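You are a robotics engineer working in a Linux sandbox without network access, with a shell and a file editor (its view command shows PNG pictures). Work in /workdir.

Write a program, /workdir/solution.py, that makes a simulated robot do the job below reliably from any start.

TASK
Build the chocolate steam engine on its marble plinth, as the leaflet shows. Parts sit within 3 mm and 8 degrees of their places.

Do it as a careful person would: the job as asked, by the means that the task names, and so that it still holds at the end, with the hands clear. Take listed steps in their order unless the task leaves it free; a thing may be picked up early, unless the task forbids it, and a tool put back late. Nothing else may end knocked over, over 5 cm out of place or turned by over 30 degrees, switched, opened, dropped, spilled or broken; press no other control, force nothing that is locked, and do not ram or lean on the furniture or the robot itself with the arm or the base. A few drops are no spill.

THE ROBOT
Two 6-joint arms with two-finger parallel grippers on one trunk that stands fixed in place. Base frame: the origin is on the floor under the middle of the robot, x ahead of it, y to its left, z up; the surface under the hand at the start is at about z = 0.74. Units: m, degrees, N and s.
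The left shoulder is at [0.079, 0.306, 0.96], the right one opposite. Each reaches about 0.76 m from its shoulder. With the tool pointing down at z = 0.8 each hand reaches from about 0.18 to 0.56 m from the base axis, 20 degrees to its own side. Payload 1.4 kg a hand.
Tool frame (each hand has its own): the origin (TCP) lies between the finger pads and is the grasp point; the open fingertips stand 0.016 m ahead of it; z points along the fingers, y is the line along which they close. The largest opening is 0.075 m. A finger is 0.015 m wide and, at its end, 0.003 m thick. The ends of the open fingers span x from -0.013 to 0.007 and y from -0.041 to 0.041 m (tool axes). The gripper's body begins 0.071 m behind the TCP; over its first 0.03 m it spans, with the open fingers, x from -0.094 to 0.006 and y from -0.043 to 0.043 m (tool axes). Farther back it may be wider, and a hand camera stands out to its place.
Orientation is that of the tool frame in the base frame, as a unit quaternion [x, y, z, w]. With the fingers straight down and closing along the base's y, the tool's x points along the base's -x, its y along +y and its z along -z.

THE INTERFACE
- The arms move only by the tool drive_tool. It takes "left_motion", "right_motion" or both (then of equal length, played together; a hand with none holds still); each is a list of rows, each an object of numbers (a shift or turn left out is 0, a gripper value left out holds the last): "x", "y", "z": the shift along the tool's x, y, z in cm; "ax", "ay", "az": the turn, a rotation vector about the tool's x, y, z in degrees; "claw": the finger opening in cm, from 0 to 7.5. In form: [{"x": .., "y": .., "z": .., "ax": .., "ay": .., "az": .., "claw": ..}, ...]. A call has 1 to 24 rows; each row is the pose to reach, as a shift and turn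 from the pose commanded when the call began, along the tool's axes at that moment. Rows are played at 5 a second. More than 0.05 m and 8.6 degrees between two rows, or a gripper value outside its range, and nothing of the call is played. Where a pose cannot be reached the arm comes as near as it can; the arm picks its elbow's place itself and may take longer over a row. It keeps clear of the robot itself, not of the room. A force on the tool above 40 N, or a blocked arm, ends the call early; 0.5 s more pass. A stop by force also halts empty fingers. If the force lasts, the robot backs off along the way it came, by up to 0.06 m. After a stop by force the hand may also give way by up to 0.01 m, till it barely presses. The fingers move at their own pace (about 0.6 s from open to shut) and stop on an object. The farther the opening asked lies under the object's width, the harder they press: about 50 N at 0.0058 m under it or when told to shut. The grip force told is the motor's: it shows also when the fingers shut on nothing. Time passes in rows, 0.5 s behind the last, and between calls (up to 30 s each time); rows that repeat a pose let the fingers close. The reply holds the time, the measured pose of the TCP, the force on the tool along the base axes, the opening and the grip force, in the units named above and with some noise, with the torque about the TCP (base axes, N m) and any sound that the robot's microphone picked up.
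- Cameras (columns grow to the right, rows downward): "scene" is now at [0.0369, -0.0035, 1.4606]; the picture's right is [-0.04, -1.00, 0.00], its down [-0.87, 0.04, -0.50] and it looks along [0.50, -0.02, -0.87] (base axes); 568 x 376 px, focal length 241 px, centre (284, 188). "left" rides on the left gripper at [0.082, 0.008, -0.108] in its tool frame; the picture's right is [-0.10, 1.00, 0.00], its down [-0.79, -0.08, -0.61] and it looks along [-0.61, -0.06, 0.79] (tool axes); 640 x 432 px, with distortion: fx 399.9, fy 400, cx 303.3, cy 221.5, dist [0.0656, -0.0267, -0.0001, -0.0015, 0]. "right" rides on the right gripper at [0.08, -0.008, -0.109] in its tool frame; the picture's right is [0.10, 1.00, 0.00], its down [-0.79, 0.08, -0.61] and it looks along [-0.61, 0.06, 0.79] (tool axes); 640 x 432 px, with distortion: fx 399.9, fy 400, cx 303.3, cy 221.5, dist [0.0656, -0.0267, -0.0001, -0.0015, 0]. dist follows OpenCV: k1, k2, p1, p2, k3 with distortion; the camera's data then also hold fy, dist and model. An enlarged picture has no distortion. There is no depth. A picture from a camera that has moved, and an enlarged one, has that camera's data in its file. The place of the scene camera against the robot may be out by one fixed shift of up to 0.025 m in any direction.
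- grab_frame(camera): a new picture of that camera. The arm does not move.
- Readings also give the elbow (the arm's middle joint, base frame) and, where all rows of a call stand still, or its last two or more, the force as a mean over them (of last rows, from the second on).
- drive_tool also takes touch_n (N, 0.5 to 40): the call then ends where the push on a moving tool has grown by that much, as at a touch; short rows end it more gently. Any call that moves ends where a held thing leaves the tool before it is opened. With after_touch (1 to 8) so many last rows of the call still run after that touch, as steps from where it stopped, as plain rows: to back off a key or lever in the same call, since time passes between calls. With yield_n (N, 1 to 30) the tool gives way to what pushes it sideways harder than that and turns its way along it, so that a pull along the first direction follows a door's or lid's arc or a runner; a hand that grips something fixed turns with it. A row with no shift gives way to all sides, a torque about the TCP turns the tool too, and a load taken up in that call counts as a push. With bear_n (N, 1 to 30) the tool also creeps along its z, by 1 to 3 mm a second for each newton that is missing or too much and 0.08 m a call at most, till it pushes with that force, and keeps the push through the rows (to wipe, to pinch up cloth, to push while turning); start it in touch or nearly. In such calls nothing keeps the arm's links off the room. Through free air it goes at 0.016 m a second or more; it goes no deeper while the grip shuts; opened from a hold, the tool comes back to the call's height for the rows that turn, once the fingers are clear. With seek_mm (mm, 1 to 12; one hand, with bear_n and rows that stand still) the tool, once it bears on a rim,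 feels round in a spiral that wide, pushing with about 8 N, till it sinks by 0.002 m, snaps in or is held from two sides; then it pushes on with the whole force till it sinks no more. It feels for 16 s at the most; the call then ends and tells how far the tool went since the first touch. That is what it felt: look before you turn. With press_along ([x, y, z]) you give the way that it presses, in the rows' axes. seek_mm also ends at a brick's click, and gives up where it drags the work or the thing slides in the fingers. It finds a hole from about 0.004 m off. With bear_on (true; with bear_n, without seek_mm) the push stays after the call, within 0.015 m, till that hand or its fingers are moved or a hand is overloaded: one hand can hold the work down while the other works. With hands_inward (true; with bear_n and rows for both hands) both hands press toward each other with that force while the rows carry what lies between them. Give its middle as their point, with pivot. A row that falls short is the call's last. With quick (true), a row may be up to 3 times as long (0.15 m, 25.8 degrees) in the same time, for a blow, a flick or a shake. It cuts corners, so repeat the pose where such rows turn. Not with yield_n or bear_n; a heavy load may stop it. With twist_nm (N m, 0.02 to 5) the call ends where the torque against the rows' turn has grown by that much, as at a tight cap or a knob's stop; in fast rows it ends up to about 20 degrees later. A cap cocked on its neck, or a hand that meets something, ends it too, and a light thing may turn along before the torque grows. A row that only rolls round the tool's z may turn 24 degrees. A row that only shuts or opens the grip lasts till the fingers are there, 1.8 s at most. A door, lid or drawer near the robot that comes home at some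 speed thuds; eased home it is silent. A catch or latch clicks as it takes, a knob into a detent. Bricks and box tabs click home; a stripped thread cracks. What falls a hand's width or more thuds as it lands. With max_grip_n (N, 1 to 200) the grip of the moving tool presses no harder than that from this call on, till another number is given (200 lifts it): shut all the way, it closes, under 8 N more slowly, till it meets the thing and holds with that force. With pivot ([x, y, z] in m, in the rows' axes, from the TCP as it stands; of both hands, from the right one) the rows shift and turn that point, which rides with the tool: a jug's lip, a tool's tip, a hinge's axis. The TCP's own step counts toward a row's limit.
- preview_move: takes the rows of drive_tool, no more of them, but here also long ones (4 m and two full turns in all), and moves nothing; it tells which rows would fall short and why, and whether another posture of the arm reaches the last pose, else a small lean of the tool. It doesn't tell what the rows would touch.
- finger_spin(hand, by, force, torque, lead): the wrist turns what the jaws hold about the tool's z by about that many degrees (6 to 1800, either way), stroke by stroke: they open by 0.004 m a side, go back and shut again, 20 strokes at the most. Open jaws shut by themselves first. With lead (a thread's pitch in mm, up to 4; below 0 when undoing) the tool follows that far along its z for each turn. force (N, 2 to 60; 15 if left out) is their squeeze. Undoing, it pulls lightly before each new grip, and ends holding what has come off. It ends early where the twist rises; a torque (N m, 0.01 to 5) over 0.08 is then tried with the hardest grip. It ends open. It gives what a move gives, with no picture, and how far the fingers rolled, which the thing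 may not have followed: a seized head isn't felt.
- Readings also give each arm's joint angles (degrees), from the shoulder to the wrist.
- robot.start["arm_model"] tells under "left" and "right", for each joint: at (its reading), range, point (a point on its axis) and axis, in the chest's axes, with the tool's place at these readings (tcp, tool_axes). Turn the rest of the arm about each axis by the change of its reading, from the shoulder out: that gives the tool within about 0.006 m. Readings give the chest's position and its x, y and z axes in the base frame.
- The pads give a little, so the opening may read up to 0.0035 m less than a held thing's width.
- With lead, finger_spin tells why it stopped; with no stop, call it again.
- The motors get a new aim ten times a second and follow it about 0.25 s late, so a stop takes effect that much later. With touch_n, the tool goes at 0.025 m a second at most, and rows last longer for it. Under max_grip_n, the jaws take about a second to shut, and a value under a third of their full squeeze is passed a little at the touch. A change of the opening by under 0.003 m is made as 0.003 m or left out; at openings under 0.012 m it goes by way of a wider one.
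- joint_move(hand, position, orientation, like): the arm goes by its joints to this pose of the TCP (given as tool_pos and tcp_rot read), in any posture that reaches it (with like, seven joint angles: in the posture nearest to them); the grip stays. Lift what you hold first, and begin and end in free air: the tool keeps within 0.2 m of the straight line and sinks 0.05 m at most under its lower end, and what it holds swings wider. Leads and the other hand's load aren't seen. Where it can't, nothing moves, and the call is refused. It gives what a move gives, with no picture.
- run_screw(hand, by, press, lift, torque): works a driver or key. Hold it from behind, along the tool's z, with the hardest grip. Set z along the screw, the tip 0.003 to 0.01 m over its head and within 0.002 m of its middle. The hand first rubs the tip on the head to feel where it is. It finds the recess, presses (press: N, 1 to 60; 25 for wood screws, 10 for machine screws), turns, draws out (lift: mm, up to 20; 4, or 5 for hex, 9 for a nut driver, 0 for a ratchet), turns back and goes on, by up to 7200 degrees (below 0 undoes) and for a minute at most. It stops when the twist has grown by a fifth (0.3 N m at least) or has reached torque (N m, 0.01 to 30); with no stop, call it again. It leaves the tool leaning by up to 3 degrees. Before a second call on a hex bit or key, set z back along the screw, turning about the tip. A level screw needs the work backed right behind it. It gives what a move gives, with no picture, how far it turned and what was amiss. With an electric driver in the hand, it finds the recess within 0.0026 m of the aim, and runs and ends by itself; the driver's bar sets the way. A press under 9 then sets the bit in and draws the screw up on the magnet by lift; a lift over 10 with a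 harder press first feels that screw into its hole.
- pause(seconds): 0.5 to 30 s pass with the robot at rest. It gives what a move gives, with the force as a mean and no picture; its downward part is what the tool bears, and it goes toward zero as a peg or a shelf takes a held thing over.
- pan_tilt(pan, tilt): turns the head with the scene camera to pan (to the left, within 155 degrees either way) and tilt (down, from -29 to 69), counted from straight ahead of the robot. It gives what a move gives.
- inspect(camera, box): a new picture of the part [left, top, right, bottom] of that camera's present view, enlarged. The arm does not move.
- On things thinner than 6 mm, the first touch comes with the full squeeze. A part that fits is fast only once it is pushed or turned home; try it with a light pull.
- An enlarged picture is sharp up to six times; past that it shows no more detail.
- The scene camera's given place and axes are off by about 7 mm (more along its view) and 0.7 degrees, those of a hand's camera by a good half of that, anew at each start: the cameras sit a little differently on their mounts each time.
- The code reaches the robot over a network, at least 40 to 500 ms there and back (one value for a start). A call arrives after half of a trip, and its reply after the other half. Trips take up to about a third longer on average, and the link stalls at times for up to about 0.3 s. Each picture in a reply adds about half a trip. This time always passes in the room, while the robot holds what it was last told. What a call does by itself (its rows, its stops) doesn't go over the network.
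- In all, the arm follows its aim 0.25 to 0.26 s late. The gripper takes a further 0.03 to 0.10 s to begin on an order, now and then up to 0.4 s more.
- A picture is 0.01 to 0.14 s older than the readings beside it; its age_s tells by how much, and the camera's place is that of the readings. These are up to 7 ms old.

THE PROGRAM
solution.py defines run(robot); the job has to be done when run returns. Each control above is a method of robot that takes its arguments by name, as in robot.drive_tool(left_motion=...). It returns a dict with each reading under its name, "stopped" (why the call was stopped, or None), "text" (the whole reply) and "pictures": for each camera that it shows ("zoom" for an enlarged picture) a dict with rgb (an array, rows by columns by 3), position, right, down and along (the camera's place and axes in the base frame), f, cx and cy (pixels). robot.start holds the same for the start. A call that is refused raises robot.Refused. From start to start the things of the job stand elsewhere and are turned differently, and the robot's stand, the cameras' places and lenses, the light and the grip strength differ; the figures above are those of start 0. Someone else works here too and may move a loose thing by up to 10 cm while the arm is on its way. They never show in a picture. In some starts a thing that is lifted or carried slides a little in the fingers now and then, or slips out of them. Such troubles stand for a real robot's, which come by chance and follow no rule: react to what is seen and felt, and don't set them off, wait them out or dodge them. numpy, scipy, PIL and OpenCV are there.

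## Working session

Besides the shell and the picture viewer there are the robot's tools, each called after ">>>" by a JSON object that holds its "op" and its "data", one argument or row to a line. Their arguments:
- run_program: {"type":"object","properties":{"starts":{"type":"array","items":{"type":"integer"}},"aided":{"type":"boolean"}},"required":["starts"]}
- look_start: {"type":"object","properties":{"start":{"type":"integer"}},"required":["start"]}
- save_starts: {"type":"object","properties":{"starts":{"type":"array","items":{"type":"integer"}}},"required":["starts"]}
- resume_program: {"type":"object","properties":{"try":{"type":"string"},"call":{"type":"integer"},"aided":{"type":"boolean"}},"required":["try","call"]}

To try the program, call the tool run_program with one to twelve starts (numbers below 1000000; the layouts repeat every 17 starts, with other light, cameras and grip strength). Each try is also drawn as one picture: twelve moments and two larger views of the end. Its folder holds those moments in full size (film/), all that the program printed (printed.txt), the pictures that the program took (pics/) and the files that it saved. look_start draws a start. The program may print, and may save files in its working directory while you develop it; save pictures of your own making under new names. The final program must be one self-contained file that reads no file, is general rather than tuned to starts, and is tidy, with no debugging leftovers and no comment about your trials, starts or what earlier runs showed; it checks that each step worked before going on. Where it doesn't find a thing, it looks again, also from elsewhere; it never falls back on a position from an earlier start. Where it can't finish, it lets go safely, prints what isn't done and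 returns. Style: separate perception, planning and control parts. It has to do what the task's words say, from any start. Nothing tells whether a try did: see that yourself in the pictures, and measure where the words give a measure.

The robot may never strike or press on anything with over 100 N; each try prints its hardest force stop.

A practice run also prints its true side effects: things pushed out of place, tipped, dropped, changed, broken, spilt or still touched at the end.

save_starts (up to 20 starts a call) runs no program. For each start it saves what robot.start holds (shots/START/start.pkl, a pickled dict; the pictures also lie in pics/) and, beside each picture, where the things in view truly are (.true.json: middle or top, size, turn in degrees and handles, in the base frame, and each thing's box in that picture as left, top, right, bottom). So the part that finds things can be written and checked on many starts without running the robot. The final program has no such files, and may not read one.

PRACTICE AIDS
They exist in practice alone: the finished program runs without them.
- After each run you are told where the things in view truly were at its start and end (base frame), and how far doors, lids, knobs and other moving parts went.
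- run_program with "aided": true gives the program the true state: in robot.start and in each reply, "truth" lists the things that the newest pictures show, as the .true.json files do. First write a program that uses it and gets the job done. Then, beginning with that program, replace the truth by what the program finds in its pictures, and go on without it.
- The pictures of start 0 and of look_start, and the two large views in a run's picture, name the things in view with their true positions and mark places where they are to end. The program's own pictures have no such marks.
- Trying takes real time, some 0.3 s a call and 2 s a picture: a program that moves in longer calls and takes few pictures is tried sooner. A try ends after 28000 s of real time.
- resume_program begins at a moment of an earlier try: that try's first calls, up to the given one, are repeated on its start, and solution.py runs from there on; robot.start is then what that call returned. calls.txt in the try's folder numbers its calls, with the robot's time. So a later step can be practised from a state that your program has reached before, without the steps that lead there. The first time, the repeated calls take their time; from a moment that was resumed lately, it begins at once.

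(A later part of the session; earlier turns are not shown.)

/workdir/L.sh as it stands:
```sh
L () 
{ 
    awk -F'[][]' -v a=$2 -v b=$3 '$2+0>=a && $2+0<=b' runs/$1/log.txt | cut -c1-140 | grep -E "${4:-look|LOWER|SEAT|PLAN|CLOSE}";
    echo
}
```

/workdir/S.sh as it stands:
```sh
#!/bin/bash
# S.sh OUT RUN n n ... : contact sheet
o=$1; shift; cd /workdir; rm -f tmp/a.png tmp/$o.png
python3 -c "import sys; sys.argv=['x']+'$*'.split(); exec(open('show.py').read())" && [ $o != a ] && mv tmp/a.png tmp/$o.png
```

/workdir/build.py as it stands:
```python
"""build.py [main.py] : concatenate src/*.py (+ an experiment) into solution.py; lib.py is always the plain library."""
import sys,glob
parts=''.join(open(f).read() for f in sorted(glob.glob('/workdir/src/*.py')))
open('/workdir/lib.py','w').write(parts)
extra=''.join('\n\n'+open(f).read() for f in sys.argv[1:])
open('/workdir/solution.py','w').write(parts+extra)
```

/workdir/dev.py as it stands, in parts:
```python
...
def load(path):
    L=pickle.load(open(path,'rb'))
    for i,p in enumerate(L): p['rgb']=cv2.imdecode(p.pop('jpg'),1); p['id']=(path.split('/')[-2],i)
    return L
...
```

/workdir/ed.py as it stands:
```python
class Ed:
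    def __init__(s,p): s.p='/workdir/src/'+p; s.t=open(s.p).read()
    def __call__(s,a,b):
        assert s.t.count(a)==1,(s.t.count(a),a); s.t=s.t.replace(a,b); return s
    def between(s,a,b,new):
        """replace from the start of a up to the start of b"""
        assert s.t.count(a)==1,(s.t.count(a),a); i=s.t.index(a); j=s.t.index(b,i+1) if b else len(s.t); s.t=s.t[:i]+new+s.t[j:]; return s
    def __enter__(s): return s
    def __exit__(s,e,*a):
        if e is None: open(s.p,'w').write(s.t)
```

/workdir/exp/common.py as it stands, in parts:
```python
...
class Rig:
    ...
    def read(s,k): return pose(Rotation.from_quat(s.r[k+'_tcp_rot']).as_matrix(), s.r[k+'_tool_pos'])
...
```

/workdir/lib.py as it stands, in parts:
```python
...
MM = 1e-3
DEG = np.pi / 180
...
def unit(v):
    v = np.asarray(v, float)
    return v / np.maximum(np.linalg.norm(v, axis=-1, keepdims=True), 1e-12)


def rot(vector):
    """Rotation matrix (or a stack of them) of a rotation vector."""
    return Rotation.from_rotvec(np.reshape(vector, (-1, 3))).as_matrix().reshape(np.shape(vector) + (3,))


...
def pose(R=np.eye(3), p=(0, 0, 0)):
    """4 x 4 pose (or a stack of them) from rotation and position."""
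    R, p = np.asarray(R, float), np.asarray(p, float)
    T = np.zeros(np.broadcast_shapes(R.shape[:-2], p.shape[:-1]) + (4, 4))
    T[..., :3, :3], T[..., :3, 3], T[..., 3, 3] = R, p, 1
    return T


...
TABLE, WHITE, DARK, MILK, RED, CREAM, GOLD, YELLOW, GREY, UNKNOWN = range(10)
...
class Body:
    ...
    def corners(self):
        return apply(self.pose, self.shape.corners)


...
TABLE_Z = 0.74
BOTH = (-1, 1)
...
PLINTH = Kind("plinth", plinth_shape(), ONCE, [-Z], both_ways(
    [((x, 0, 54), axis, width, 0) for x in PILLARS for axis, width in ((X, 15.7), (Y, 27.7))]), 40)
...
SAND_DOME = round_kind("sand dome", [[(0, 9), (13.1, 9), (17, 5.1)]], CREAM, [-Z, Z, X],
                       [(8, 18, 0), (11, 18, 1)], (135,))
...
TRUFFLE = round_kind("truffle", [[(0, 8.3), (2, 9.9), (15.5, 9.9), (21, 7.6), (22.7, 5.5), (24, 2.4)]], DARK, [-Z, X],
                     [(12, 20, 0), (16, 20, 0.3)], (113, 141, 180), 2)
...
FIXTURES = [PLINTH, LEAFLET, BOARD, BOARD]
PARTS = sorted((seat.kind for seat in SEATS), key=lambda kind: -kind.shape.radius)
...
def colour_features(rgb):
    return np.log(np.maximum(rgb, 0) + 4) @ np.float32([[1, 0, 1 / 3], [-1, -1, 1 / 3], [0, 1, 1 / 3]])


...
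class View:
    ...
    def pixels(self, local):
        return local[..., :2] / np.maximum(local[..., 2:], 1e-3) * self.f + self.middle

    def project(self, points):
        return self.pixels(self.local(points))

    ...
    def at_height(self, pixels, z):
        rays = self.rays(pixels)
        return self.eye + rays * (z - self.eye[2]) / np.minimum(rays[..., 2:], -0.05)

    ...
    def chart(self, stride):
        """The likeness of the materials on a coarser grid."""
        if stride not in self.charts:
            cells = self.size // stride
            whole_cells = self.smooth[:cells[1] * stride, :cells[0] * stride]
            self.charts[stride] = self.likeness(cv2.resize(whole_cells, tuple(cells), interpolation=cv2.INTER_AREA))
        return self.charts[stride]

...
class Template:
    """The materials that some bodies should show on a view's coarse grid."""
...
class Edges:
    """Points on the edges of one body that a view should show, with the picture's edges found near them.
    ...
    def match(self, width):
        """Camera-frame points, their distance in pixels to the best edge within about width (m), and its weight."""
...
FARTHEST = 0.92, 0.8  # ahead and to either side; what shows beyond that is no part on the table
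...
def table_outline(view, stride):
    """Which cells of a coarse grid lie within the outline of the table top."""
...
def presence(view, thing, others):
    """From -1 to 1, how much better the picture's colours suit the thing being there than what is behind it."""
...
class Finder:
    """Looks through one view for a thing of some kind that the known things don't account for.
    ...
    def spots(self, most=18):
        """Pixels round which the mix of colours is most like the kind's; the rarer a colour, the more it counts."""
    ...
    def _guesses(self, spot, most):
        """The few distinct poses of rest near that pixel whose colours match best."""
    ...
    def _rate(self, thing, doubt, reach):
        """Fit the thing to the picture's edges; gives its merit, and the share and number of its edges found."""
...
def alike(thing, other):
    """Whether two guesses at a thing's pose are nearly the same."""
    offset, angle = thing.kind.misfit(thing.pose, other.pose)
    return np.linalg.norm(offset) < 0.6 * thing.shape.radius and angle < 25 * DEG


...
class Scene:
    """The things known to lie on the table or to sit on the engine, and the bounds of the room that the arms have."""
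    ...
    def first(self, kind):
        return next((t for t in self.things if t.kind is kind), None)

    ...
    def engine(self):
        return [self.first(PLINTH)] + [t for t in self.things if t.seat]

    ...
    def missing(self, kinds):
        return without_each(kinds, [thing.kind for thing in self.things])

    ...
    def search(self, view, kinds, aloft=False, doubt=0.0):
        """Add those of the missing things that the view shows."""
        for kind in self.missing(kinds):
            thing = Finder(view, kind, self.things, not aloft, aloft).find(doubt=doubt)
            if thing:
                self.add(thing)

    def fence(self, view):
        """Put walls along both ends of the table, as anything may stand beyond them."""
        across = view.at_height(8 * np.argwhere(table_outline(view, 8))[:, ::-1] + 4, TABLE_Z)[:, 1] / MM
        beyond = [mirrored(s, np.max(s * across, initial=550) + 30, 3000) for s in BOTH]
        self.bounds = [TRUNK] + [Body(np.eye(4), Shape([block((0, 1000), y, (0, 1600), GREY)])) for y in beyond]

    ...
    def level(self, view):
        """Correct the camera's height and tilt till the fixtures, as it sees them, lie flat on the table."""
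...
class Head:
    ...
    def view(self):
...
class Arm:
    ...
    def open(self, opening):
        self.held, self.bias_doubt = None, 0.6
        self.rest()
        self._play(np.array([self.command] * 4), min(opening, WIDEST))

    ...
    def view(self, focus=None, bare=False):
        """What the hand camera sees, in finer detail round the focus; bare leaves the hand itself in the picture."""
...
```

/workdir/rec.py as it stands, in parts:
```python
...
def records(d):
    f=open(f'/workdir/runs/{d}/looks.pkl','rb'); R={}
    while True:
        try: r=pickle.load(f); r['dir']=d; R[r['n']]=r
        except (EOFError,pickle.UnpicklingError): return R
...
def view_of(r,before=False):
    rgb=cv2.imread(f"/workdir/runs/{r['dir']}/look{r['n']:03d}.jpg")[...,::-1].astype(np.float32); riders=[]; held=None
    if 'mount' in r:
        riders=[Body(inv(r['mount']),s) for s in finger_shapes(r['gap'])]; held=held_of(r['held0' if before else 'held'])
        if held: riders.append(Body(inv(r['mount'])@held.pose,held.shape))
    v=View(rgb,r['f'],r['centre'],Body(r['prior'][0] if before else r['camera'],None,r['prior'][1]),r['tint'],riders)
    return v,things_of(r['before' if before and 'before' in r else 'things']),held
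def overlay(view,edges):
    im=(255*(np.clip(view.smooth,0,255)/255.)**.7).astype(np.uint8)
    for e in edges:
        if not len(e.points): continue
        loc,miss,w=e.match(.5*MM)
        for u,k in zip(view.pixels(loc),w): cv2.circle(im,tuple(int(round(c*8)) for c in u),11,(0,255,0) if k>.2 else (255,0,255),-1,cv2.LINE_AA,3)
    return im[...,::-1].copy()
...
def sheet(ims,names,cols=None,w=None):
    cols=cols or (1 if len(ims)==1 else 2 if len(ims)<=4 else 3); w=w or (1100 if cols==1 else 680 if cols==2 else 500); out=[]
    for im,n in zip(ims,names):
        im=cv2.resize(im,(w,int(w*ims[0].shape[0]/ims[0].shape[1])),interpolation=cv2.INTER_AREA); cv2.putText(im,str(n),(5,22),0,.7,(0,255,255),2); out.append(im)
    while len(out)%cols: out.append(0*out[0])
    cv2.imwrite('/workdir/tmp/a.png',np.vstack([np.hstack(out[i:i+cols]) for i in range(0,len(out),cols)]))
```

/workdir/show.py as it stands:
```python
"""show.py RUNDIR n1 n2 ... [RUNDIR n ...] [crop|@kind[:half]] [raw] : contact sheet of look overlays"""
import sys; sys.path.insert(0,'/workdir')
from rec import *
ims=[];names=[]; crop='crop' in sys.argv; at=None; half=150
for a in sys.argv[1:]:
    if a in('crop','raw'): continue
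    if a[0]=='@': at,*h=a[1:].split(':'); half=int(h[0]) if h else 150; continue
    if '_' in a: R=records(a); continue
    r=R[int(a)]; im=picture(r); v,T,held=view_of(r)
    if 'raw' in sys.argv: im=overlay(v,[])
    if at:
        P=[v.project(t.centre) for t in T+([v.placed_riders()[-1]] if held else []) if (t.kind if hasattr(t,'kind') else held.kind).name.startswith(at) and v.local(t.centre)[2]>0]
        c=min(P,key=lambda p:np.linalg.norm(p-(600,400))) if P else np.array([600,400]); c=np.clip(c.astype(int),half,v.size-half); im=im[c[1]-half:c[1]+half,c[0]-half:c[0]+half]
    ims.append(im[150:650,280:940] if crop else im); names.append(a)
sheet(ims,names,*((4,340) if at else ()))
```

```bash
cd /workdir && . ./L.sh; L 029_start50 600 1500 "PLAN|TROUBLE|ident|LOWERED|SEATED|STROKE|verdict|SURVEY|STOP|CLOSE|FORGOT|INSPECT" | cut -c1-130 | head -90
```

```text
[ 600] identified steam dome [-17.8 -82.6 1.3] 92.8 views 1
[ 600] PLAN steam dome (742,-405,740) 2^ yaw-45 -> r cost 6.9/2 w23 seat9 (562,26,875) 45v yaw-134 from (736,-403,757) 47v yaw166 
[ 615] CLOSE gap 22.4 F 6.6 moved [1.8 0.2 1.3]
[ 619] PLAN steam dome in hand -> r cost 4.7/0 w23 seat9 (561,29,878) 46v yaw-164 0s
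[ 635] LOWERED True [0.9 1.6 -3.4] 0.2
[ 641] SEATED True steam dome [-0.4 -0.4 0.1] 0.4
[ 693] PLAN funnel (707,-294,747) 80^ yaw-15 -> r cost 13.7/4 w18 table (290,2,757) 40v yaw-90 from (713,-294,756) 43v yaw154 5s
[ 697] identified funnel [-1.9 -1.9 1.1] 3.4 views 1
[ 710] CLOSE gap 17.0 F 7.3 moved [-1.8 0.4 -1.3]
[ 715] PLAN funnel in hand -> r cost 10.8/0 w18 table (290,3,755) 40v yaw-90 3s
[ 735] identified funnel [0.7 -0.6 -0.7] 0.9 views 1
[ 735] PLAN funnel (291,-5,748) 84^ yaw90 -> l cost 3.3/1 w26 seat8 (592,21,898) 45v yaw-89 from (291,34,759) 39v yaw90 0s
[ 740] identified funnel [-1.6 -0.2 0.] 0.4 views 1
[ 752] CLOSE gap 24.5 F 10.9 moved [0.3 -0.4 -0.6]
[ 756] PLAN funnel in hand -> l cost 1.8/0 w26 seat8 (592,21,900) 42v yaw-90 0s
[ 772] LOWERED False [-2.3 -0.6 10.9] 0.9
[ 789] LOWERED True [-1.1 0.9 0.7] 1.0
[ 795] SEATED True funnel [0.3 0.5 -0.] 0.5
[ 841] PLAN sand dome (570,-471,740) 0^ yaw-0 -> r cost 3.2/1 w18 seat10 (535,42,878) 30v yaw-148 from (567,-466,760) 30v yaw120 0
[ 845] identified sand dome [1.9 0.5 0.5] 0.1 views 1
[ 856] CLOSE gap 16.7 F 10.0 moved [-1.5 0.1 -0.8]
[ 860] PLAN sand dome in hand -> r cost 1.7/0 w18 seat10 (535,42,881) 30v yaw-148 0s
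[ 878] LOWERED True [-0.1 -0.6 -0.4] 0.1
[ 884] SEATED True sand dome [-0.2 -0.4 0.] 0.1
[ 884] PLAN truffle (742,-298,762) 44v yaw-151 -> r cost 13.6/2 w20 table (410,-157,759) 3v yaw120 from (729,-306,759) 49v yaw-140
[ 894] TROUBLE the truffle is not where it was
[ 904] FORGOT []
[ 904] SURVEY167 missing ['truffle']
[ 904] INSPECT
[ 908] verdict cab 0.8786354193297006 (0.82, 179) [-1.2 0.4 0.] 1
[ 908] verdict lamp 0.0 (0.99, 17) False False
[ 912] verdict lamp 0.0 (0.0, 0) False False
[ 916] verdict lamp 0.0 (0.0, 0) False False
[ 919] verdict lamp 0.0 (0.0, 0) False False
[ 924] SEATED True lamp [-0.7 -0.2 0.] 0.1
[ 924] PLAN truffle (395,822,750) 88v yaw-174 -> l cost 15.0/3 w20 table (415,360,762) 21v yaw-150 from (402,819,761) 24v yaw-9 7s
[ 934] TROUBLE the truffle is not where it was
[ 944] FORGOT []
[ 944] SURVEY175 missing ['truffle', 'truffle']
[ 944] INSPECT
[ 948] verdict cab 0.82986350745739 (0.78, 180) [-0. 0.3 0.] 0
[ 948] verdict lamp 0.0 (0.99, 19) False False
[ 952] verdict lamp 0.0 (0.0, 0) False False
[ 956] verdict lamp 0.0 (0.0, 0) False False
[ 959] verdict lamp 0.0 (0.0, 0) False False
[ 964] SEATED True lamp [-0.6 -0.2 0.] 0.2
[1005] PLAN truffle (450,-107,740) 1^ yaw0 -> l cost 3.8/1 w20 seat11 (470,99,854) 15v yaw-88 from (451,-105,764) 16v yaw-120 3s
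[1012] identified truffle [-0.4 0. -0.1] 1.2 views 1
[1028] CLOSE gap 17.7 F 6.9 moved [0. -0.5 0.1]
[1032] PLAN truffle in hand -> l cost 1.8/0 w19 seat11 (470,98,853) 14v yaw-88 0s
[1061] LOWERED True [-0.5 -0.3 0.5] 0.2
[1067] verdict truffle 0.0 (0.52, 97) False False
[1072] verdict truffle 0.49329674736282964 (0.74, 69) [-0.9 0.5 0.] 0
[1076] SEATED True truffle [-0.8 0.5 0.] 0.3
[1130] TROUBLE the truffle is nowhere to be seen
[1140] FORGOT []
[1140] SURVEY214 missing []
[1140] PLAN truffle (356,822,750) 89v yaw177 -> l cost 14.8/2 w20 table (415,360,762) 21v yaw-150 from (362,819,761) 25v yaw-12 6s
[1149] TROUBLE the truffle is not where it was
[1159] FORGOT []
[1159] SURVEY217 missing []
[1159] PLAN truffle (464,817,755) 74v yaw-18 -> l cost 19.0/4 w20 table (290,24,759) 51v yaw90 from (469,814,762) 39v yaw167 7s
[1175] identified truffle [86.9 768.7 -0.] 88.6 views 4
[1175] PLAN truffle (566,1581,761) 39v yaw-16 -> None 2s
[1175] TROUBLE there is no way to take the truffle to its place
[1186] FORGOT ['truffle']
[1186] SURVEY222 missing ['truffle']
[1186] INSPECT
[1190] verdict lamp 0.0 (1.0, 17) False False
[1190] verdict truffle 0.15923659207597404 (0.54, 71) [-0.6 0.5 0.] 0
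[1194] verdict lamp 0.0 (0.0, 0) False False
[1194] verdict truffle 0.801901861251517 (0.78, 84) [-0.7 0.1 -0.] 0
[1198] verdict lamp 0.0 (0.0, 0) False False
[1198] verdict truffle 0.0 (0.41, 35) False False
[1201] verdict lamp 0.0 (0.0, 0) False False
[1206] SEATED True lamp [-0.6 -0.1 0.] 0.2
[1209] verdict truffle 0.5808577535869063 (0.7, 56) [-0.3 0.6 0.] 0
[1213] verdict truffle 0.6503250209881023 (0.71, 67) [-0.9 0.6 0.] 1
[1213] SEATED True truffle [-0.9 0.6 0.] 0.6
[1266] TROUBLE the truffle is nowhere to be seen
[1276] FORGOT []
[1276] SURVEY242 missing ['truffle']
[1276] INSPECT
[1280] verdict lamp 0.0 (1.0, 17) False False
[1280] verdict truffle 0.0 (0.62, 71) False False
[1285] verdict lamp 0.0 (0.0, 0) False False
[1285] verdict truffle 0.7214150862669573 (0.76, 76) [-0.8 0.1 -0.] 0
[1289] verdict lamp 0.0 (0.0, 0) False False
[1292] verdict lamp 0.0 (0.0, 0) False False
[1296] SEATED True lamp [-0.7 -0.3 0.] 0.1
```

```bash
cd /workdir && . ./L.sh; L 029_start50 0 30 "SURVEY|FENCE"; L 029_start50 1296 1500 "PLAN|TROUBLE|ident|LOWERED|SEATED|STROKE|SURVEY|STOP|CLOSE|FORGOT|INSPECT" | cut -c1-130 | head; ./S.sh b 029_start50 175
```

```text
[  17] FENCE [np.float64(0.8), np.float64(0.94)]
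[  17] SURVEY1 missing ['truffle', 'truffle', 'sand dome']

[1296] SEATED True lamp [-0.7 -0.3 0.] 0.1
[1296] PLAN truffle (560,-234,756) 74^ yaw-61 -> r cost 7.5/2 w20 seat12 (451,71,852) 45v yaw-149 from (567,-256,770) 39v yaw141 1
[1302] identified truffle [0.8 -2.8 -1.7] 74.3 views 1
[1302] PLAN truffle (566,-247,746) 1^ yaw-61 -> r cost 5.3/2 w20 seat12 (453,75,857) 30v yaw-179 from (562,-250,773) 29v yaw-151 1
[1319] CLOSE gap 18.0 F 5.7 moved [-0.2 -0.5 -0.3]
[1323] PLAN truffle in hand -> r cost 1.5/0 w19 seat12 (452,75,855) 30v yaw-178 0s
[1339] LOWERED True [-1.9 -0.2 1.9] 0.8
[1345] SEATED True truffle [-1.2 0.6 0.] 0.1
[1345] PLAN roof (815,225,741) 1^ yaw16 -> None 2s
[1350] identified roof [-1.3 -1.8 1.6] 0.5 views 1
```

View /workdir/tmp/b.png

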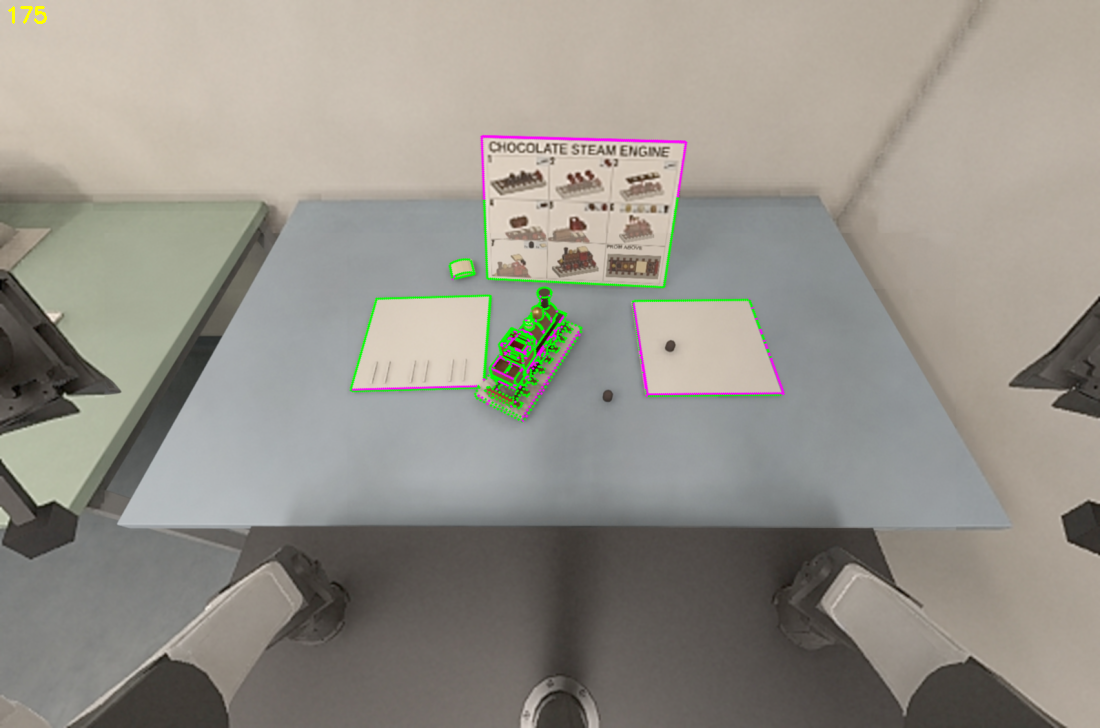

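```bash
cd /workdir && cat > tmp/t.py <<'EOF'
from rec import *
R=records('029_start50'); ims=[];names=[]
for n in (1,175):
    v,T,h=view_of(R[n])
    for kind in (TRUFFLE,SAND_DOME) if n==1 else (TRUFFLE,):
        F=Finder(v,kind,T,True); sp=F.spots(); print(n,kind.name,'stride',F.stride,[(v.at_height(s,.752)[:2]*1e3).round().astype(int).tolist() for s in sp])
        for s in sp[:3]:
            for t in map(F._let_down,F._guesses(s,5)):
                m,share,count=F._rate(t,0,4*MM); print('   ',(t.centre*1e3).round(),t.pose[2,:3].round(2),round(m*1e6),round(share,2),count,'pres',round(presence(v,t,T),2))
                if t.pose[2,2]>.9:
                    E=Edges(v,t,T+[t],2*MM); im=overlay(v,[]); c=v.project(t.centre).astype(int); c=np.clip(c,25,v.size-25); im=cv2.resize(im[c[1]-25:c[1]+25,c[0]-25:c[0]+25],None,fx=7,fy=7,interpolation=cv2.INTER_CUBIC)
                    loc,miss,w=E.match(.5*MM)
                    for u,k in zip(v.pixels(loc),w): cv2.circle(im,tuple(int(x) for x in (u-c+25.5)*7),3,(0,255,0) if k>.2 else (255,0,255),-1)
                    ims.append(im); names.append(f'{n} {kind.name[:4]} {share:.2f}')
sheet(ims,names,4,350)
EOF
python3 -c "exec(open('tmp/t.py').read())"
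```

```text
1 truffle stride 2 [[286, 815], [308, 814], [325, 815], [412, 815], [272, 814], [360, 815], [340, 815], [239, 815], [376, 814], [395, 815], [440, 815], [482, 815], [257, 813], [458, 815], [501, 814], [517, 812], [423, 808], [537, 811]]
    [278. 820. 750.] [-1.    0.    0.02] 282 0.48 30 pres 0.93
    [291. 820. 751.] [ 0.92 -0.01 -0.38] 338 0.53 29 pres 0.93
    [284. 820. 750.] [-1.    0.    0.01] 359 0.53 28 pres 0.93
    [271. 819. 751.] [ 0.92  0.02 -0.38] 219 0.42 33 pres 0.93
    [301. 819. 751.] [-1.   -0.02  0.08] 297 0.52 28 pres 0.92
    [294. 821. 750.] [ 0.91 -0.04 -0.42] 295 0.5 29 pres 0.93
    [284. 820. 750.] [-1.    0.    0.01] 359 0.53 28 pres 0.93
    [292. 821. 750.] [-1.   -0.   -0.02] 297 0.49 29 pres 0.93
    [301. 820. 750.] [-1.   -0.01  0.05] 196 0.41 35 pres 0.93
    [300. 813. 752.] [ 0.64  0.02 -0.76] 113 0.33 29 pres 0.93
    [306. 820. 750.] [-1.   -0.    0.01] 306 0.51 28 pres 0.93
    [310. 820. 750.] [ 0.9  -0.04 -0.42] 277 0.49 29 pres 0.93
    [329. 820. 750.] [-1.  0.  0.] 365 0.55 27 pres 0.93
    [305. 819. 751.] [ 0.93 -0.   -0.36] 257 0.47 31 pres 0.93
    [316. 819. 751.] [-1.   -0.02  0.07] 205 0.43 34 pres 0.92
1 sand dome stride 2 [[259, 851], [270, 849], [289, 847], [301, 848], [313, 846], [325, 844], [282, 854], [248, 841], [337, 842], [257, 861], [257, 838], [350, 841], [272, 839], [363, 839], [376, 839], [390, 837], [273, 862], [286, 834]]
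    [254. 855. 748.] [-0.01 -0.    1.  ] 50 0.2 30 pres 0.95
    [257. 854. 749.] [-1.  0. -0.] 10 0.09 28 pres 0.95
    [254. 849. 749.] [-1.  0.  0.] 41 0.19 31 pres 0.95
    [256. 850. 749.] [-1. -0. -0.] 5 0.07 27 pres 0.95
    [254. 848. 749.] [ 0.71  0.02 -0.7 ] 51 0.21 29 pres 0.94
    [270. 850. 749.] [-1.    0.   -0.02] 6 0.07 32 pres 0.95
    [271. 854. 749.] [-1.    0.   -0.01] 4 0.06 27 pres 0.95
    [274. 850. 749.] [-1.   -0.   -0.01] 14 0.11 31 pres 0.95
    [268. 850. 749.] [-1.  0. -0.] 2 0.04 29 pres 0.95
    [270. 850. 750.] [ 0.71 -0.01 -0.7 ] 4 0.06 29 pres 0.95
    [273. 855. 749.] [-0. -0.  1.] 11 0.1 29 pres 0.95
    [287. 846. 749.] [-1.   -0.   -0.01] 11 0.1 28 pres 0.95
    [290. 850. 748.] [-0.  0. -1.] 6 0.08 30 pres 0.95
    [287. 846. 750.] [ 0.72  0.01 -0.69] 6 0.08 26 pres 0.95
    [290. 854. 749.] [-1.  0.  0.] 4 0.06 28 pres 0.95
    [293. 855. 749.] [-0. -0.  1.] 8 0.08 29 pres 0.95
175 truffle stride 2 [[280, 814], [328, 816], [294, 816], [361, 816], [313, 816], [391, 816], [346, 817], [444, 815], [413, 816], [375, 814], [266, 813], [484, 816], [465, 816], [430, 818], [244, 817], [502, 815], [258, 818], [233, 818]]
    [285. 820. 751.] [ 0.92  0.01 -0.38] 180 0.38 29 pres 0.93
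    [272. 817. 750.] [ 0.9   0.02 -0.43] 224 0.42 31 pres 0.92
    [284. 817. 750.] [-1.    0.   -0.01] 205 0.39 27 pres 0.94
    [271. 817. 750.] [-1.   -0.   -0.01] 197 0.38 30 pres 0.92
    [287. 819. 750.] [-1.   -0.    0.02] 203 0.41 29 pres 0.94
    [315. 822. 750.] [ 0.9  -0.03 -0.44] 332 0.52 28 pres 0.93
    [320. 821. 750.] [-1.    0.   -0.01] 337 0.51 27 pres 0.93
    [322. 820. 751.] [ 0.95 -0.06 -0.32] 263 0.49 30 pres 0.93
    [322. 814. 752.] [ 0.66  0.03 -0.75] 98 0.3 28 pres 0.94
    [324. 821. 750.] [-1.   -0.    0.02] 338 0.54 29 pres 0.93
    [285. 820. 751.] [ 0.92  0.01 -0.38] 180 0.38 29 pres 0.93
    [285. 817. 750.] [-1.    0.   -0.01] 215 0.4 27 pres 0.94
    [289. 821. 750.] [-1.   -0.    0.01] 170 0.37 29 pres 0.93
    [283. 814. 752.] [ 0.65  0.09 -0.76] 178 0.37 29 pres 0.93
    [281. 816. 750.] [-1. -0.  0.] 110 0.29 29 pres 0.92
```

View /workdir/tmp/a.png

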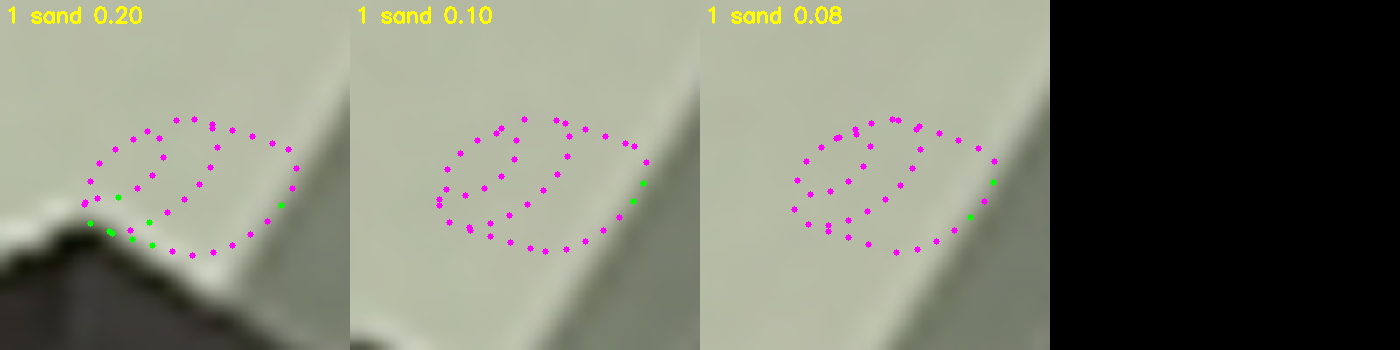

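```bash
cd /workdir && grep -h FENCE runs/02[489]*/log.txt | sed 's/np.float64//g' | awk '{print $(NF-1),$NF}' | sort | uniq -c; cat > tmp/t.py <<'EOF'
from rec import *
import glob,os
ims=[];names=[]
for d in sorted(glob.glob('/workdir/runs/01[67]_*')+glob.glob('/workdir/runs/02[1489]_*')):
    d=os.path.basename(d)
    try: f=open(f'/workdir/runs/{d}/looks.pkl','rb'); r=pickle.load(f); r['dir']=d; v,T,h=view_of(r)
    except Exception as e: continue
    m=table_outline(v,8); P=v.at_height(8*np.argwhere(m)[:,::-1]+4,TABLE_Z)
    C=np.array([t.centre for t in T if t.kind in PARTS])
    print(d,int(d.split('start')[1])%17,P[:,:2].min(0),P[:,:2].max(0),'parts',C[:,:2].min(0),C[:,:2].max(0),len(C))
EOF
python3 -c "exec(open('tmp/t.py').read())"
```

```text
      1 [(0.58), (1.01)]
      1 [(0.59), (0.99)]
      1 [(0.63), (0.98)]
      1 [(0.64), (0.94)]
      1 [(0.65), (0.97)]
      1 [(0.68), (0.9)]
      1 [(0.68), (0.91)]
      2 [(0.68), (0.93)]
      1 [(0.68), (0.94)]
      3 [(0.69), (0.89)]
      1 [(0.7), (0.88)]
      1 [(0.73), (0.85)]
      3 [(0.74), (0.87)]
      1 [(0.75), (0.83)]
      2 [(0.75), (0.87)]
      1 [(0.76), (0.87)]
      2 [(0.8), (0.94)]
      1 [(0.82), (0.81)]
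      1 [(0.83), (0.79)]
      1 [(0.84), (0.78)]
      1 [(0.84), (0.79)]
016_start0 0 [ 0.12 -0.79] [1.09 0.76] parts [ 0.28 -0.51] [0.7  0.39] 14
016_start11 11 [ 0.14 -0.6 ] [1.04 0.91] parts [ 0.31 -0.27] [0.71 0.51] 14
016_start12 12 [ 0.15 -0.6 ] [1.04 0.92] parts [ 0.35 -0.28] [0.68 0.63] 13
016_start13 13 [ 0.11 -0.71] [1.03 0.8 ] parts [ 0.29 -0.42] [0.72 0.51] 14
016_start3 3 [ 0.17 -0.64] [1.08 0.87] parts [ 0.34 -0.25] [0.68 0.59] 14
016_start5 5 [ 0.12 -0.8 ] [1.03 0.73] parts [ 0.34 -0.53] [0.64 0.44] 14
016_start6 6 [ 0.12 -0.71] [1.02 0.84] parts [ 0.29 -0.41] [0.71 0.48] 14
016_start9 9 [ 0.19 -0.65] [1.09 0.86] parts [ 0.38 -0.34] [0.74 0.49] 14
017_start17 0 [ 0.11 -0.82] [1.08 0.75] parts [ 0.28 -0.53] [0.7  0.37] 14
017_start20 3 [ 0.18 -0.65] [1.08 0.9 ] parts [ 0.35 -0.26] [0.69 0.58] 14
017_start22 5 [ 0.13 -0.81] [1.05 0.75] parts [ 0.35 -0.53] [0.65 0.44] 14
017_start23 6 [ 0.15 -0.71] [1.04 0.81] parts [ 0.31 -0.41] [0.74 0.49] 14
017_start26 9 [ 0.19 -0.65] [1.1 0.9] parts [ 0.38 -0.34] [0.74 0.49] 14
017_start28 11 [ 0.14 -0.61] [1.04 0.92] parts [ 0.32 -0.28] [0.72 0.51] 14
017_start29 12 [ 0.15 -0.61] [1.05 0.92] parts [ 0.35 -0.29] [0.68 0.63] 14
017_start30 13 [ 0.12 -0.71] [1.04 0.81] parts [ 0.3  -0.42] [0.73 0.51] 14
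021_start1 1 [ 0.13 -0.7 ] [1.05 0.82] parts [ 0.3  -0.43] [0.77 0.49] 14
021_start10 10 [ 0.14 -0.72] [1.06 0.8 ] parts [ 0.28 -0.45] [0.82 0.51] 14
021_start15 15 [ 0.14 -0.8 ] [1.06 0.77] parts [ 0.3  -0.49] [0.69 0.45] 13
021_start16 16 [ 0.2  -0.75] [1.11 0.77] parts [ 0.35 -0.46] [0.81 0.4 ] 14
021_start2 2 [ 0.2  -0.65] [1.11 0.91] parts [ 0.36 -0.41] [0.78 0.53] 14
021_start4 4 [ 0.18 -0.65] [1.1  0.87] parts [ 0.33 -0.35] [0.75 0.53] 14
021_start7 7 [ 0.2  -0.71] [1.15 0.81] parts [ 0.4  -0.38] [0.8  0.54] 14
021_start8 8 [ 0.18 -0.55] [1.07 0.97] parts [ 0.32 -0.3 ] [0.71 0.65] 14
024_start10 10 [ 0.03 -0.72] [1.06 0.8 ] parts [ 0.28 -0.45] [0.82 0.51] 14
024_start14 14 [-0.03 -0.62] [1.06 0.94] parts [ 0.31 -0.28] [0.78 0.62] 14
024_start2 2 [-0.02 -0.65] [1.11 0.91] parts [ 0.36 -0.42] [0.78 0.53] 14
024_start37 3 [ 0.19 -0.67] [1.1  0.85] parts [ 0.36 -0.27] [0.7  0.57] 14
024_start39 5 [ 0.13 -0.79] [1.06 0.74] parts [ 0.34 -0.51] [0.65 0.46] 14
024_start4 4 [ 0.06 -0.65] [1.1  0.88] parts [ 0.33 -0.35] [0.75 0.53] 14
024_start7 7 [ 0.2  -0.71] [1.15 0.81] parts [ 0.4  -0.38] [0.8  0.54] 14
024_start8 8 [ 0.18 -0.55] [1.09 0.98] parts [ 0.32 -0.3 ] [0.71 0.65] 14
028_start18 1 [-0.03 -0.73] [1.05 0.84] parts [ 0.3  -0.46] [0.77 0.46] 14
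028_start21 4 [ 0.06 -0.65] [1.1  0.87] parts [ 0.34 -0.34] [0.75 0.53] 14
028_start40 6 [ 0.   -0.71] [1.05 0.84] parts [ 0.3  -0.41] [0.73 0.48] 14
028_start43 9 [ 0.2  -0.66] [1.11 0.86] parts [ 0.38 -0.35] [0.76 0.48] 14
028_start45 11 [ 0.02 -0.6 ] [1.05 0.95] parts [ 0.31 -0.26] [0.72 0.53] 14
028_start46 12 [ 0.13 -0.61] [1.04 0.91] parts [ 0.33 -0.29] [0.67 0.63] 14
028_start54 3 [ 0.03 -0.66] [1.1  0.86] parts [ 0.35 -0.26] [0.69 0.58] 14
029_start19 2 [ 0.18 -0.66] [1.09 0.86] parts [ 0.35 -0.42] [0.77 0.52] 14
029_start24 7 [ 0.04 -0.72] [1.14 0.84] parts [ 0.4  -0.39] [0.79 0.53] 14
029_start25 8 [ 0.19 -0.56] [1.11 0.96] parts [ 0.34 -0.31] [0.74 0.64] 14
029_start34 0 [ 0.02 -0.81] [1.09 0.76] parts [ 0.29 -0.52] [0.71 0.38] 14
029_start47 13 [ 0.03 -0.7 ] [1.04 0.82] parts [ 0.29 -0.41] [0.72 0.51] 14
029_start49 15 [ 0.05 -0.81] [1.04 0.76] parts [ 0.3  -0.49] [0.68 0.44] 14
029_start50 16 [-0.03 -0.77] [1.11 0.91] parts [ 0.36 -0.42] [0.82 0.39] 11
029_start73 5 [ 0.01 -0.8 ] [1.04 0.76] parts [ 0.34 -0.52] [0.64 0.45] 14
```

```bash
cd /workdir && cat > tmp/t.py <<'EOF'
from rec import *
import glob,os
ims=[];names=[]
def outline2(view,cut):
    cells=view.size//8
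    bright=colour_features(cv2.resize(view.smooth[:cells[1]*8,:cells[0]*8],tuple(cells),interpolation=cv2.INTER_AREA))[...,2]-view.table_colour[2]
    top=cv2.morphologyEx(((view.chart(8)[..., TABLE] > 0.9)&(bright>cut)).astype(np.uint8), cv2.MORPH_OPEN, np.ones((3, 3)))
    count, labels, stats, _ = cv2.connectedComponentsWithStats(top)
    return labels == 1 + stats[1:, cv2.CC_STAT_AREA].argmax()
for d in ['029_start50','028_start18','024_start2','029_start34','028_start45','021_start7']:
    r=records(d)[1]; v,T,h=view_of(r); im=overlay(v,[])
    for cut,col in ((-9,(0,0,255)),(-.3,(0,255,0))):
        m=cv2.resize(outline2(v,cut).astype(np.uint8),None,fx=8,fy=8,interpolation=cv2.INTER_NEAREST); cs,_=cv2.findContours(m,cv2.RETR_EXTERNAL,cv2.CHAIN_APPROX_SIMPLE); cv2.drawContours(im,cs,-1,col,3)
    ims.append(im); names.append(d)
sheet(ims,names)
EOF
python3 -c "exec(open('tmp/t.py').read())"
```

```text
(no output)
```

View /workdir/tmp/a.png

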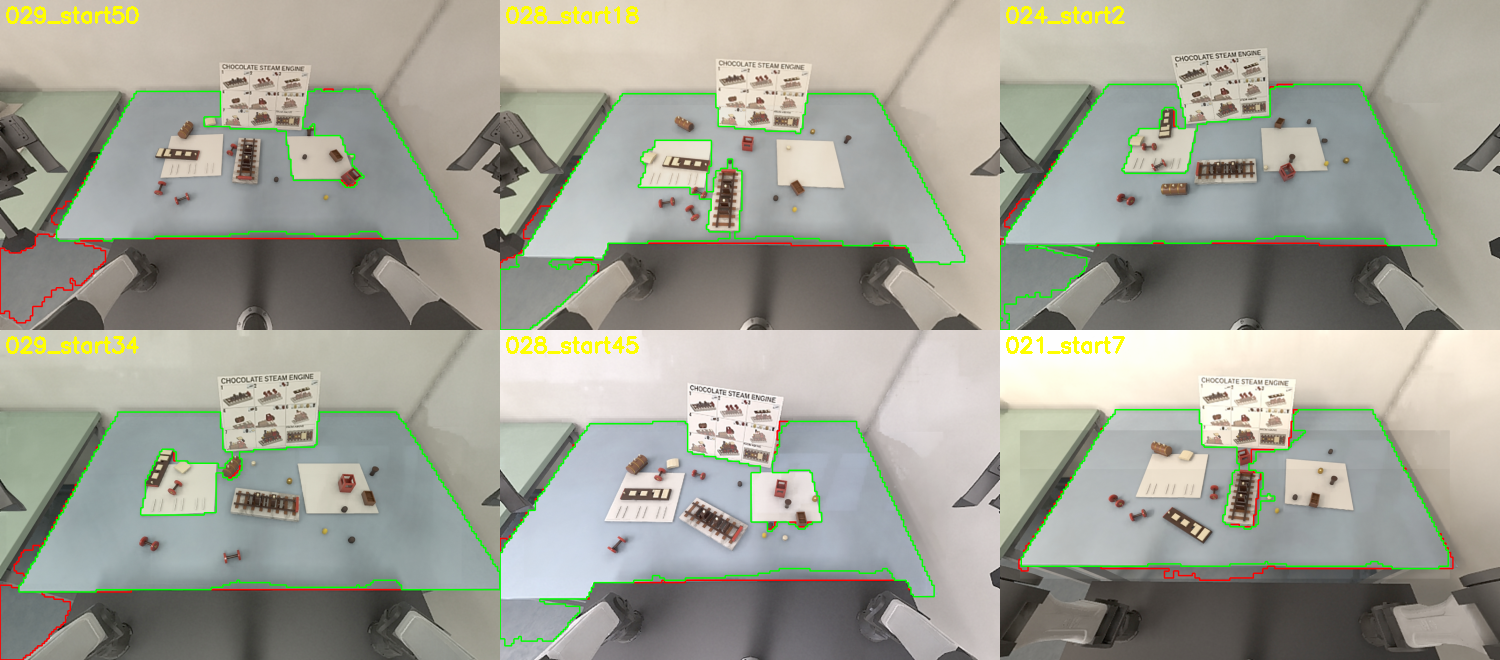

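```bash
cd /workdir && cp lib.py tmp/lib_old.py && cat > tmp/e.py <<'EOF'
exec(open('/workdir/ed.py').read())
with Ed('40_catalogue.py') as R:
    R('''    perches=[(0, s * 0.777, 0.629) for s in BOTH])''','''    perches=[rot(s * roll * DEG * X) @ Z for s in BOTH for roll in (51, 69, 87)])''')
with Ed('54_finding.py') as R:
    R('''FARTHEST = 0.92, 0.8  # ahead and to either side; what shows beyond that is no part on the table
''','''NEAREST, FARTHEST = 0.21, (0.95, 0.8)  # ahead, and to either side; what shows beyond that isn't on the table
''')
    R('''    top = cv2.morphologyEx((view.chart(8)[..., TABLE] > 0.9).astype(np.uint8), cv2.MORPH_OPEN, np.ones((3, 3)))
''','''    top = view.chart(8)[..., TABLE] > 0.9
    top &= view.at_height(8.0 * np.indices(top.shape[::-1]).T + 4, TABLE_Z)[..., 0] > NEAREST
    top = cv2.morphologyEx(top.astype(np.uint8), cv2.MORPH_OPEN, np.ones((3, 3)))
''')
    R.between('''    def spots(self''','''        spots, least''','''    def spots(self, most=18):
        """Pixels round which the mix of colours is most like the kind's; the rarer a colour, the more it counts."""
        areas = Template(self.view, [self.sample], self.stride, 50).areas
        blur, shares, shown = 0.5 * np.sqrt(areas.sum() / np.pi), areas / areas.sum(), np.maximum(self.gain, 0)
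        weights = {m: (shown[..., m].mean() + 0.005) ** -0.5 for m in np.flatnonzero(areas)}
        heat = 0
        for m, weight in weights.items():
            here, around = [cv2.GaussianBlur(shown[..., m], (0, 0), size) for size in (blur, 3 * blur)]
            heat += weight * np.minimum(here, shares[m]) * np.minimum(1.2 - around, 1)
        heat /= sum(weight * shares[m] for m, weight in weights.items())
''')
    R('''    on_table keeps the search within the table's outline; aloft extends it to what may lie on the engine.
''','''    on_table keeps the search within the table's outline; aloft extends it to what may lie on the engine, and
    propped to attitudes in which a part stays only by leaning on something.
''')
    R('known, on_table=False, aloft=False):','known, on_table=False, aloft=False, propped=False):')
    R('''        self.rests = np.concatenate(list(kind.rests([*kind.downs, *kind.perches], 15 * DEG)))
''','''        downs = [*kind.downs, *kind.perches]
        self.rests = np.concatenate(list(kind.rests(kind.all_ways_down() if propped else downs, 15 * DEG)))
''')
with Ed('40_catalogue.py') as R:
    R('''    def rests(self, downs, step):''','''    def all_ways_down(self):
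        """Directions all round, no two of which are close or, by the part's symmetry, alike."""
        ways = [*self.downs]
        for way in unit(np.array([w for w in itertools.product(range(-4, 5), repeat=3) if any(w)], float)):
            if (self.symmetries[:, :3, :3] @ way @ unit(np.array(ways)).T).max() < np.cos(20 * DEG):
                ways.append(way)
        return ways

    def rests(self, downs, step):''')
EOF
python3 tmp/e.py && python3 build.py && cat > tmp/t.py <<'EOF'
from rec import *
import glob,os,sys
for k in set(PARTS): print(k.name,len(k.all_ways_down()),end='; ')
print()
D=sorted(glob.glob('/workdir/runs/01[67]_*')+glob.glob('/workdir/runs/02[1489]_*'))[int(os.environ['K'])::2]
for d in D:
    d=os.path.basename(d)
    try: f=open(f'/workdir/runs/{d}/looks.pkl','rb'); r=pickle.load(f); r['dir']=d; v,T,h=view_of(r,True)
    except Exception as e: continue
    t0=time.process_time(); sc=Scene(); sc.search(v,FIXTURES,doubt=15*MM)
    if not sc.first(PLINTH): print(d,'NO PLINTH'); continue
    sc.level(v); sc.fence(v); sc.search(v,FIXTURES+PARTS)
    odd=[(t.kind.name,(t.centre*1e3).round().astype(int).tolist()) for t in sc.things if not any(o.kind is t.kind and np.linalg.norm(o.centre-t.centre)<12*MM for o in T)]
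    print(d,'missing',[k.name for k in sc.missing(FIXTURES+PARTS)],'new',odd,[float(np.abs(b.corners[:,1]).min().round(2)) for b in sc.bounds[1:]],round(time.process_time()-t0),flush=True)
EOF
for K in 0 1; do K=$K timeout 570 python3 -c "exec(open('tmp/t.py').read())" > tmp/o$K 2>&1 & done; wait; cat tmp/o0 tmp/o1
```

```text
boiler 62; cab 33; footplate 64; bunker 33; steam dome 7; truffle 7; lamp 7; sand dome 7; roof 33; funnel 8; wheelset 4; 
016_start0 missing [] new [] [0.83, 0.79] 10
016_start12 missing ['sand dome'] new [] [0.64, 0.95] 10
016_start3 missing [] new [] [0.68, 0.91] 8
016_start6 missing [] new [] [0.74, 0.87] 11
017_start17 missing [] new [] [0.85, 0.78] 10
017_start22 missing [] new [] [0.84, 0.78] 10
017_start26 missing [] new [] [0.68, 0.93] 10
017_start29 missing [] new [] [0.64, 0.95] 8
021_start1 missing [] new [] [0.73, 0.85] 9
021_start15 missing ['sand dome'] new [] [0.83, 0.8] 8
021_start2 missing [] new [] [0.68, 0.94] 9
021_start7 missing [] new [] [0.74, 0.84] 8
024_start10 missing [] new [] [0.75, 0.83] 9
024_start2 missing [] new [] [0.68, 0.94] 10
024_start39 missing [] new [] [0.82, 0.77] 9
024_start7 missing [] new [] [0.74, 0.84] 8
028_start18 missing [] new [] [0.76, 0.87] 9
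028_start40 missing [] new [] [0.74, 0.87] 10
028_start45 missing [] new [] [0.63, 0.98] 9
028_start54 missing [] new [] [0.7, 0.89] 9
029_start19 missing [] new [] [0.69, 0.89] 10
029_start25 missing [] new [] [0.59, 0.99] 9
029_start47 missing [] new [] [0.73, 0.85] 10
029_start50 missing [] new [('truffle', [566, -248, 758]), ('truffle', [449, -107, 752]), ('sand dome', [572, -471, 748])] [0.8, 0.82] 9
boiler 62; cab 33; footplate 64; bunker 33; steam dome 7; truffle 7; lamp 7; sand dome 7; roof 33; funnel 8; wheelset 4; 
016_start11 missing [] new [] [0.64, 0.94] 10
016_start13 missing [] new [] [0.74, 0.84] 11
016_start5 missing [] new [] [0.84, 0.77] 9
016_start9 missing [] new [] [0.68, 0.9] 9
017_start20 missing [] new [] [0.68, 0.93] 9
017_start23 missing [] new [] [0.74, 0.84] 11
017_start28 missing [] new [] [0.64, 0.96] 10
017_start30 missing [] new [] [0.74, 0.84] 9
021_start10 missing [] new [] [0.75, 0.83] 9
021_start16 missing [] new [] [0.78, 0.79] 9
021_start4 missing [] new [] [0.68, 0.9] 9
021_start8 missing [] new [] [0.58, 1.0] 8
024_start14 missing [] new [] [0.66, 0.97] 10
024_start37 missing [] new [] [0.7, 0.88] 8
024_start4 missing [] new [] [0.68, 0.91] 9
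024_start8 missing [] new [] [0.58, 1.0] 8
028_start21 missing [] new [] [0.68, 0.9] 8
028_start43 missing [] new [] [0.69, 0.88] 9
028_start46 missing [] new [] [0.64, 0.94] 10
029_start24 missing [] new [] [0.75, 0.87] 9
029_start34 missing [] new [] [0.84, 0.79] 9
029_start49 missing [] new [] [0.84, 0.79] 9
029_start73 missing [] new [] [0.83, 0.79] 10
```

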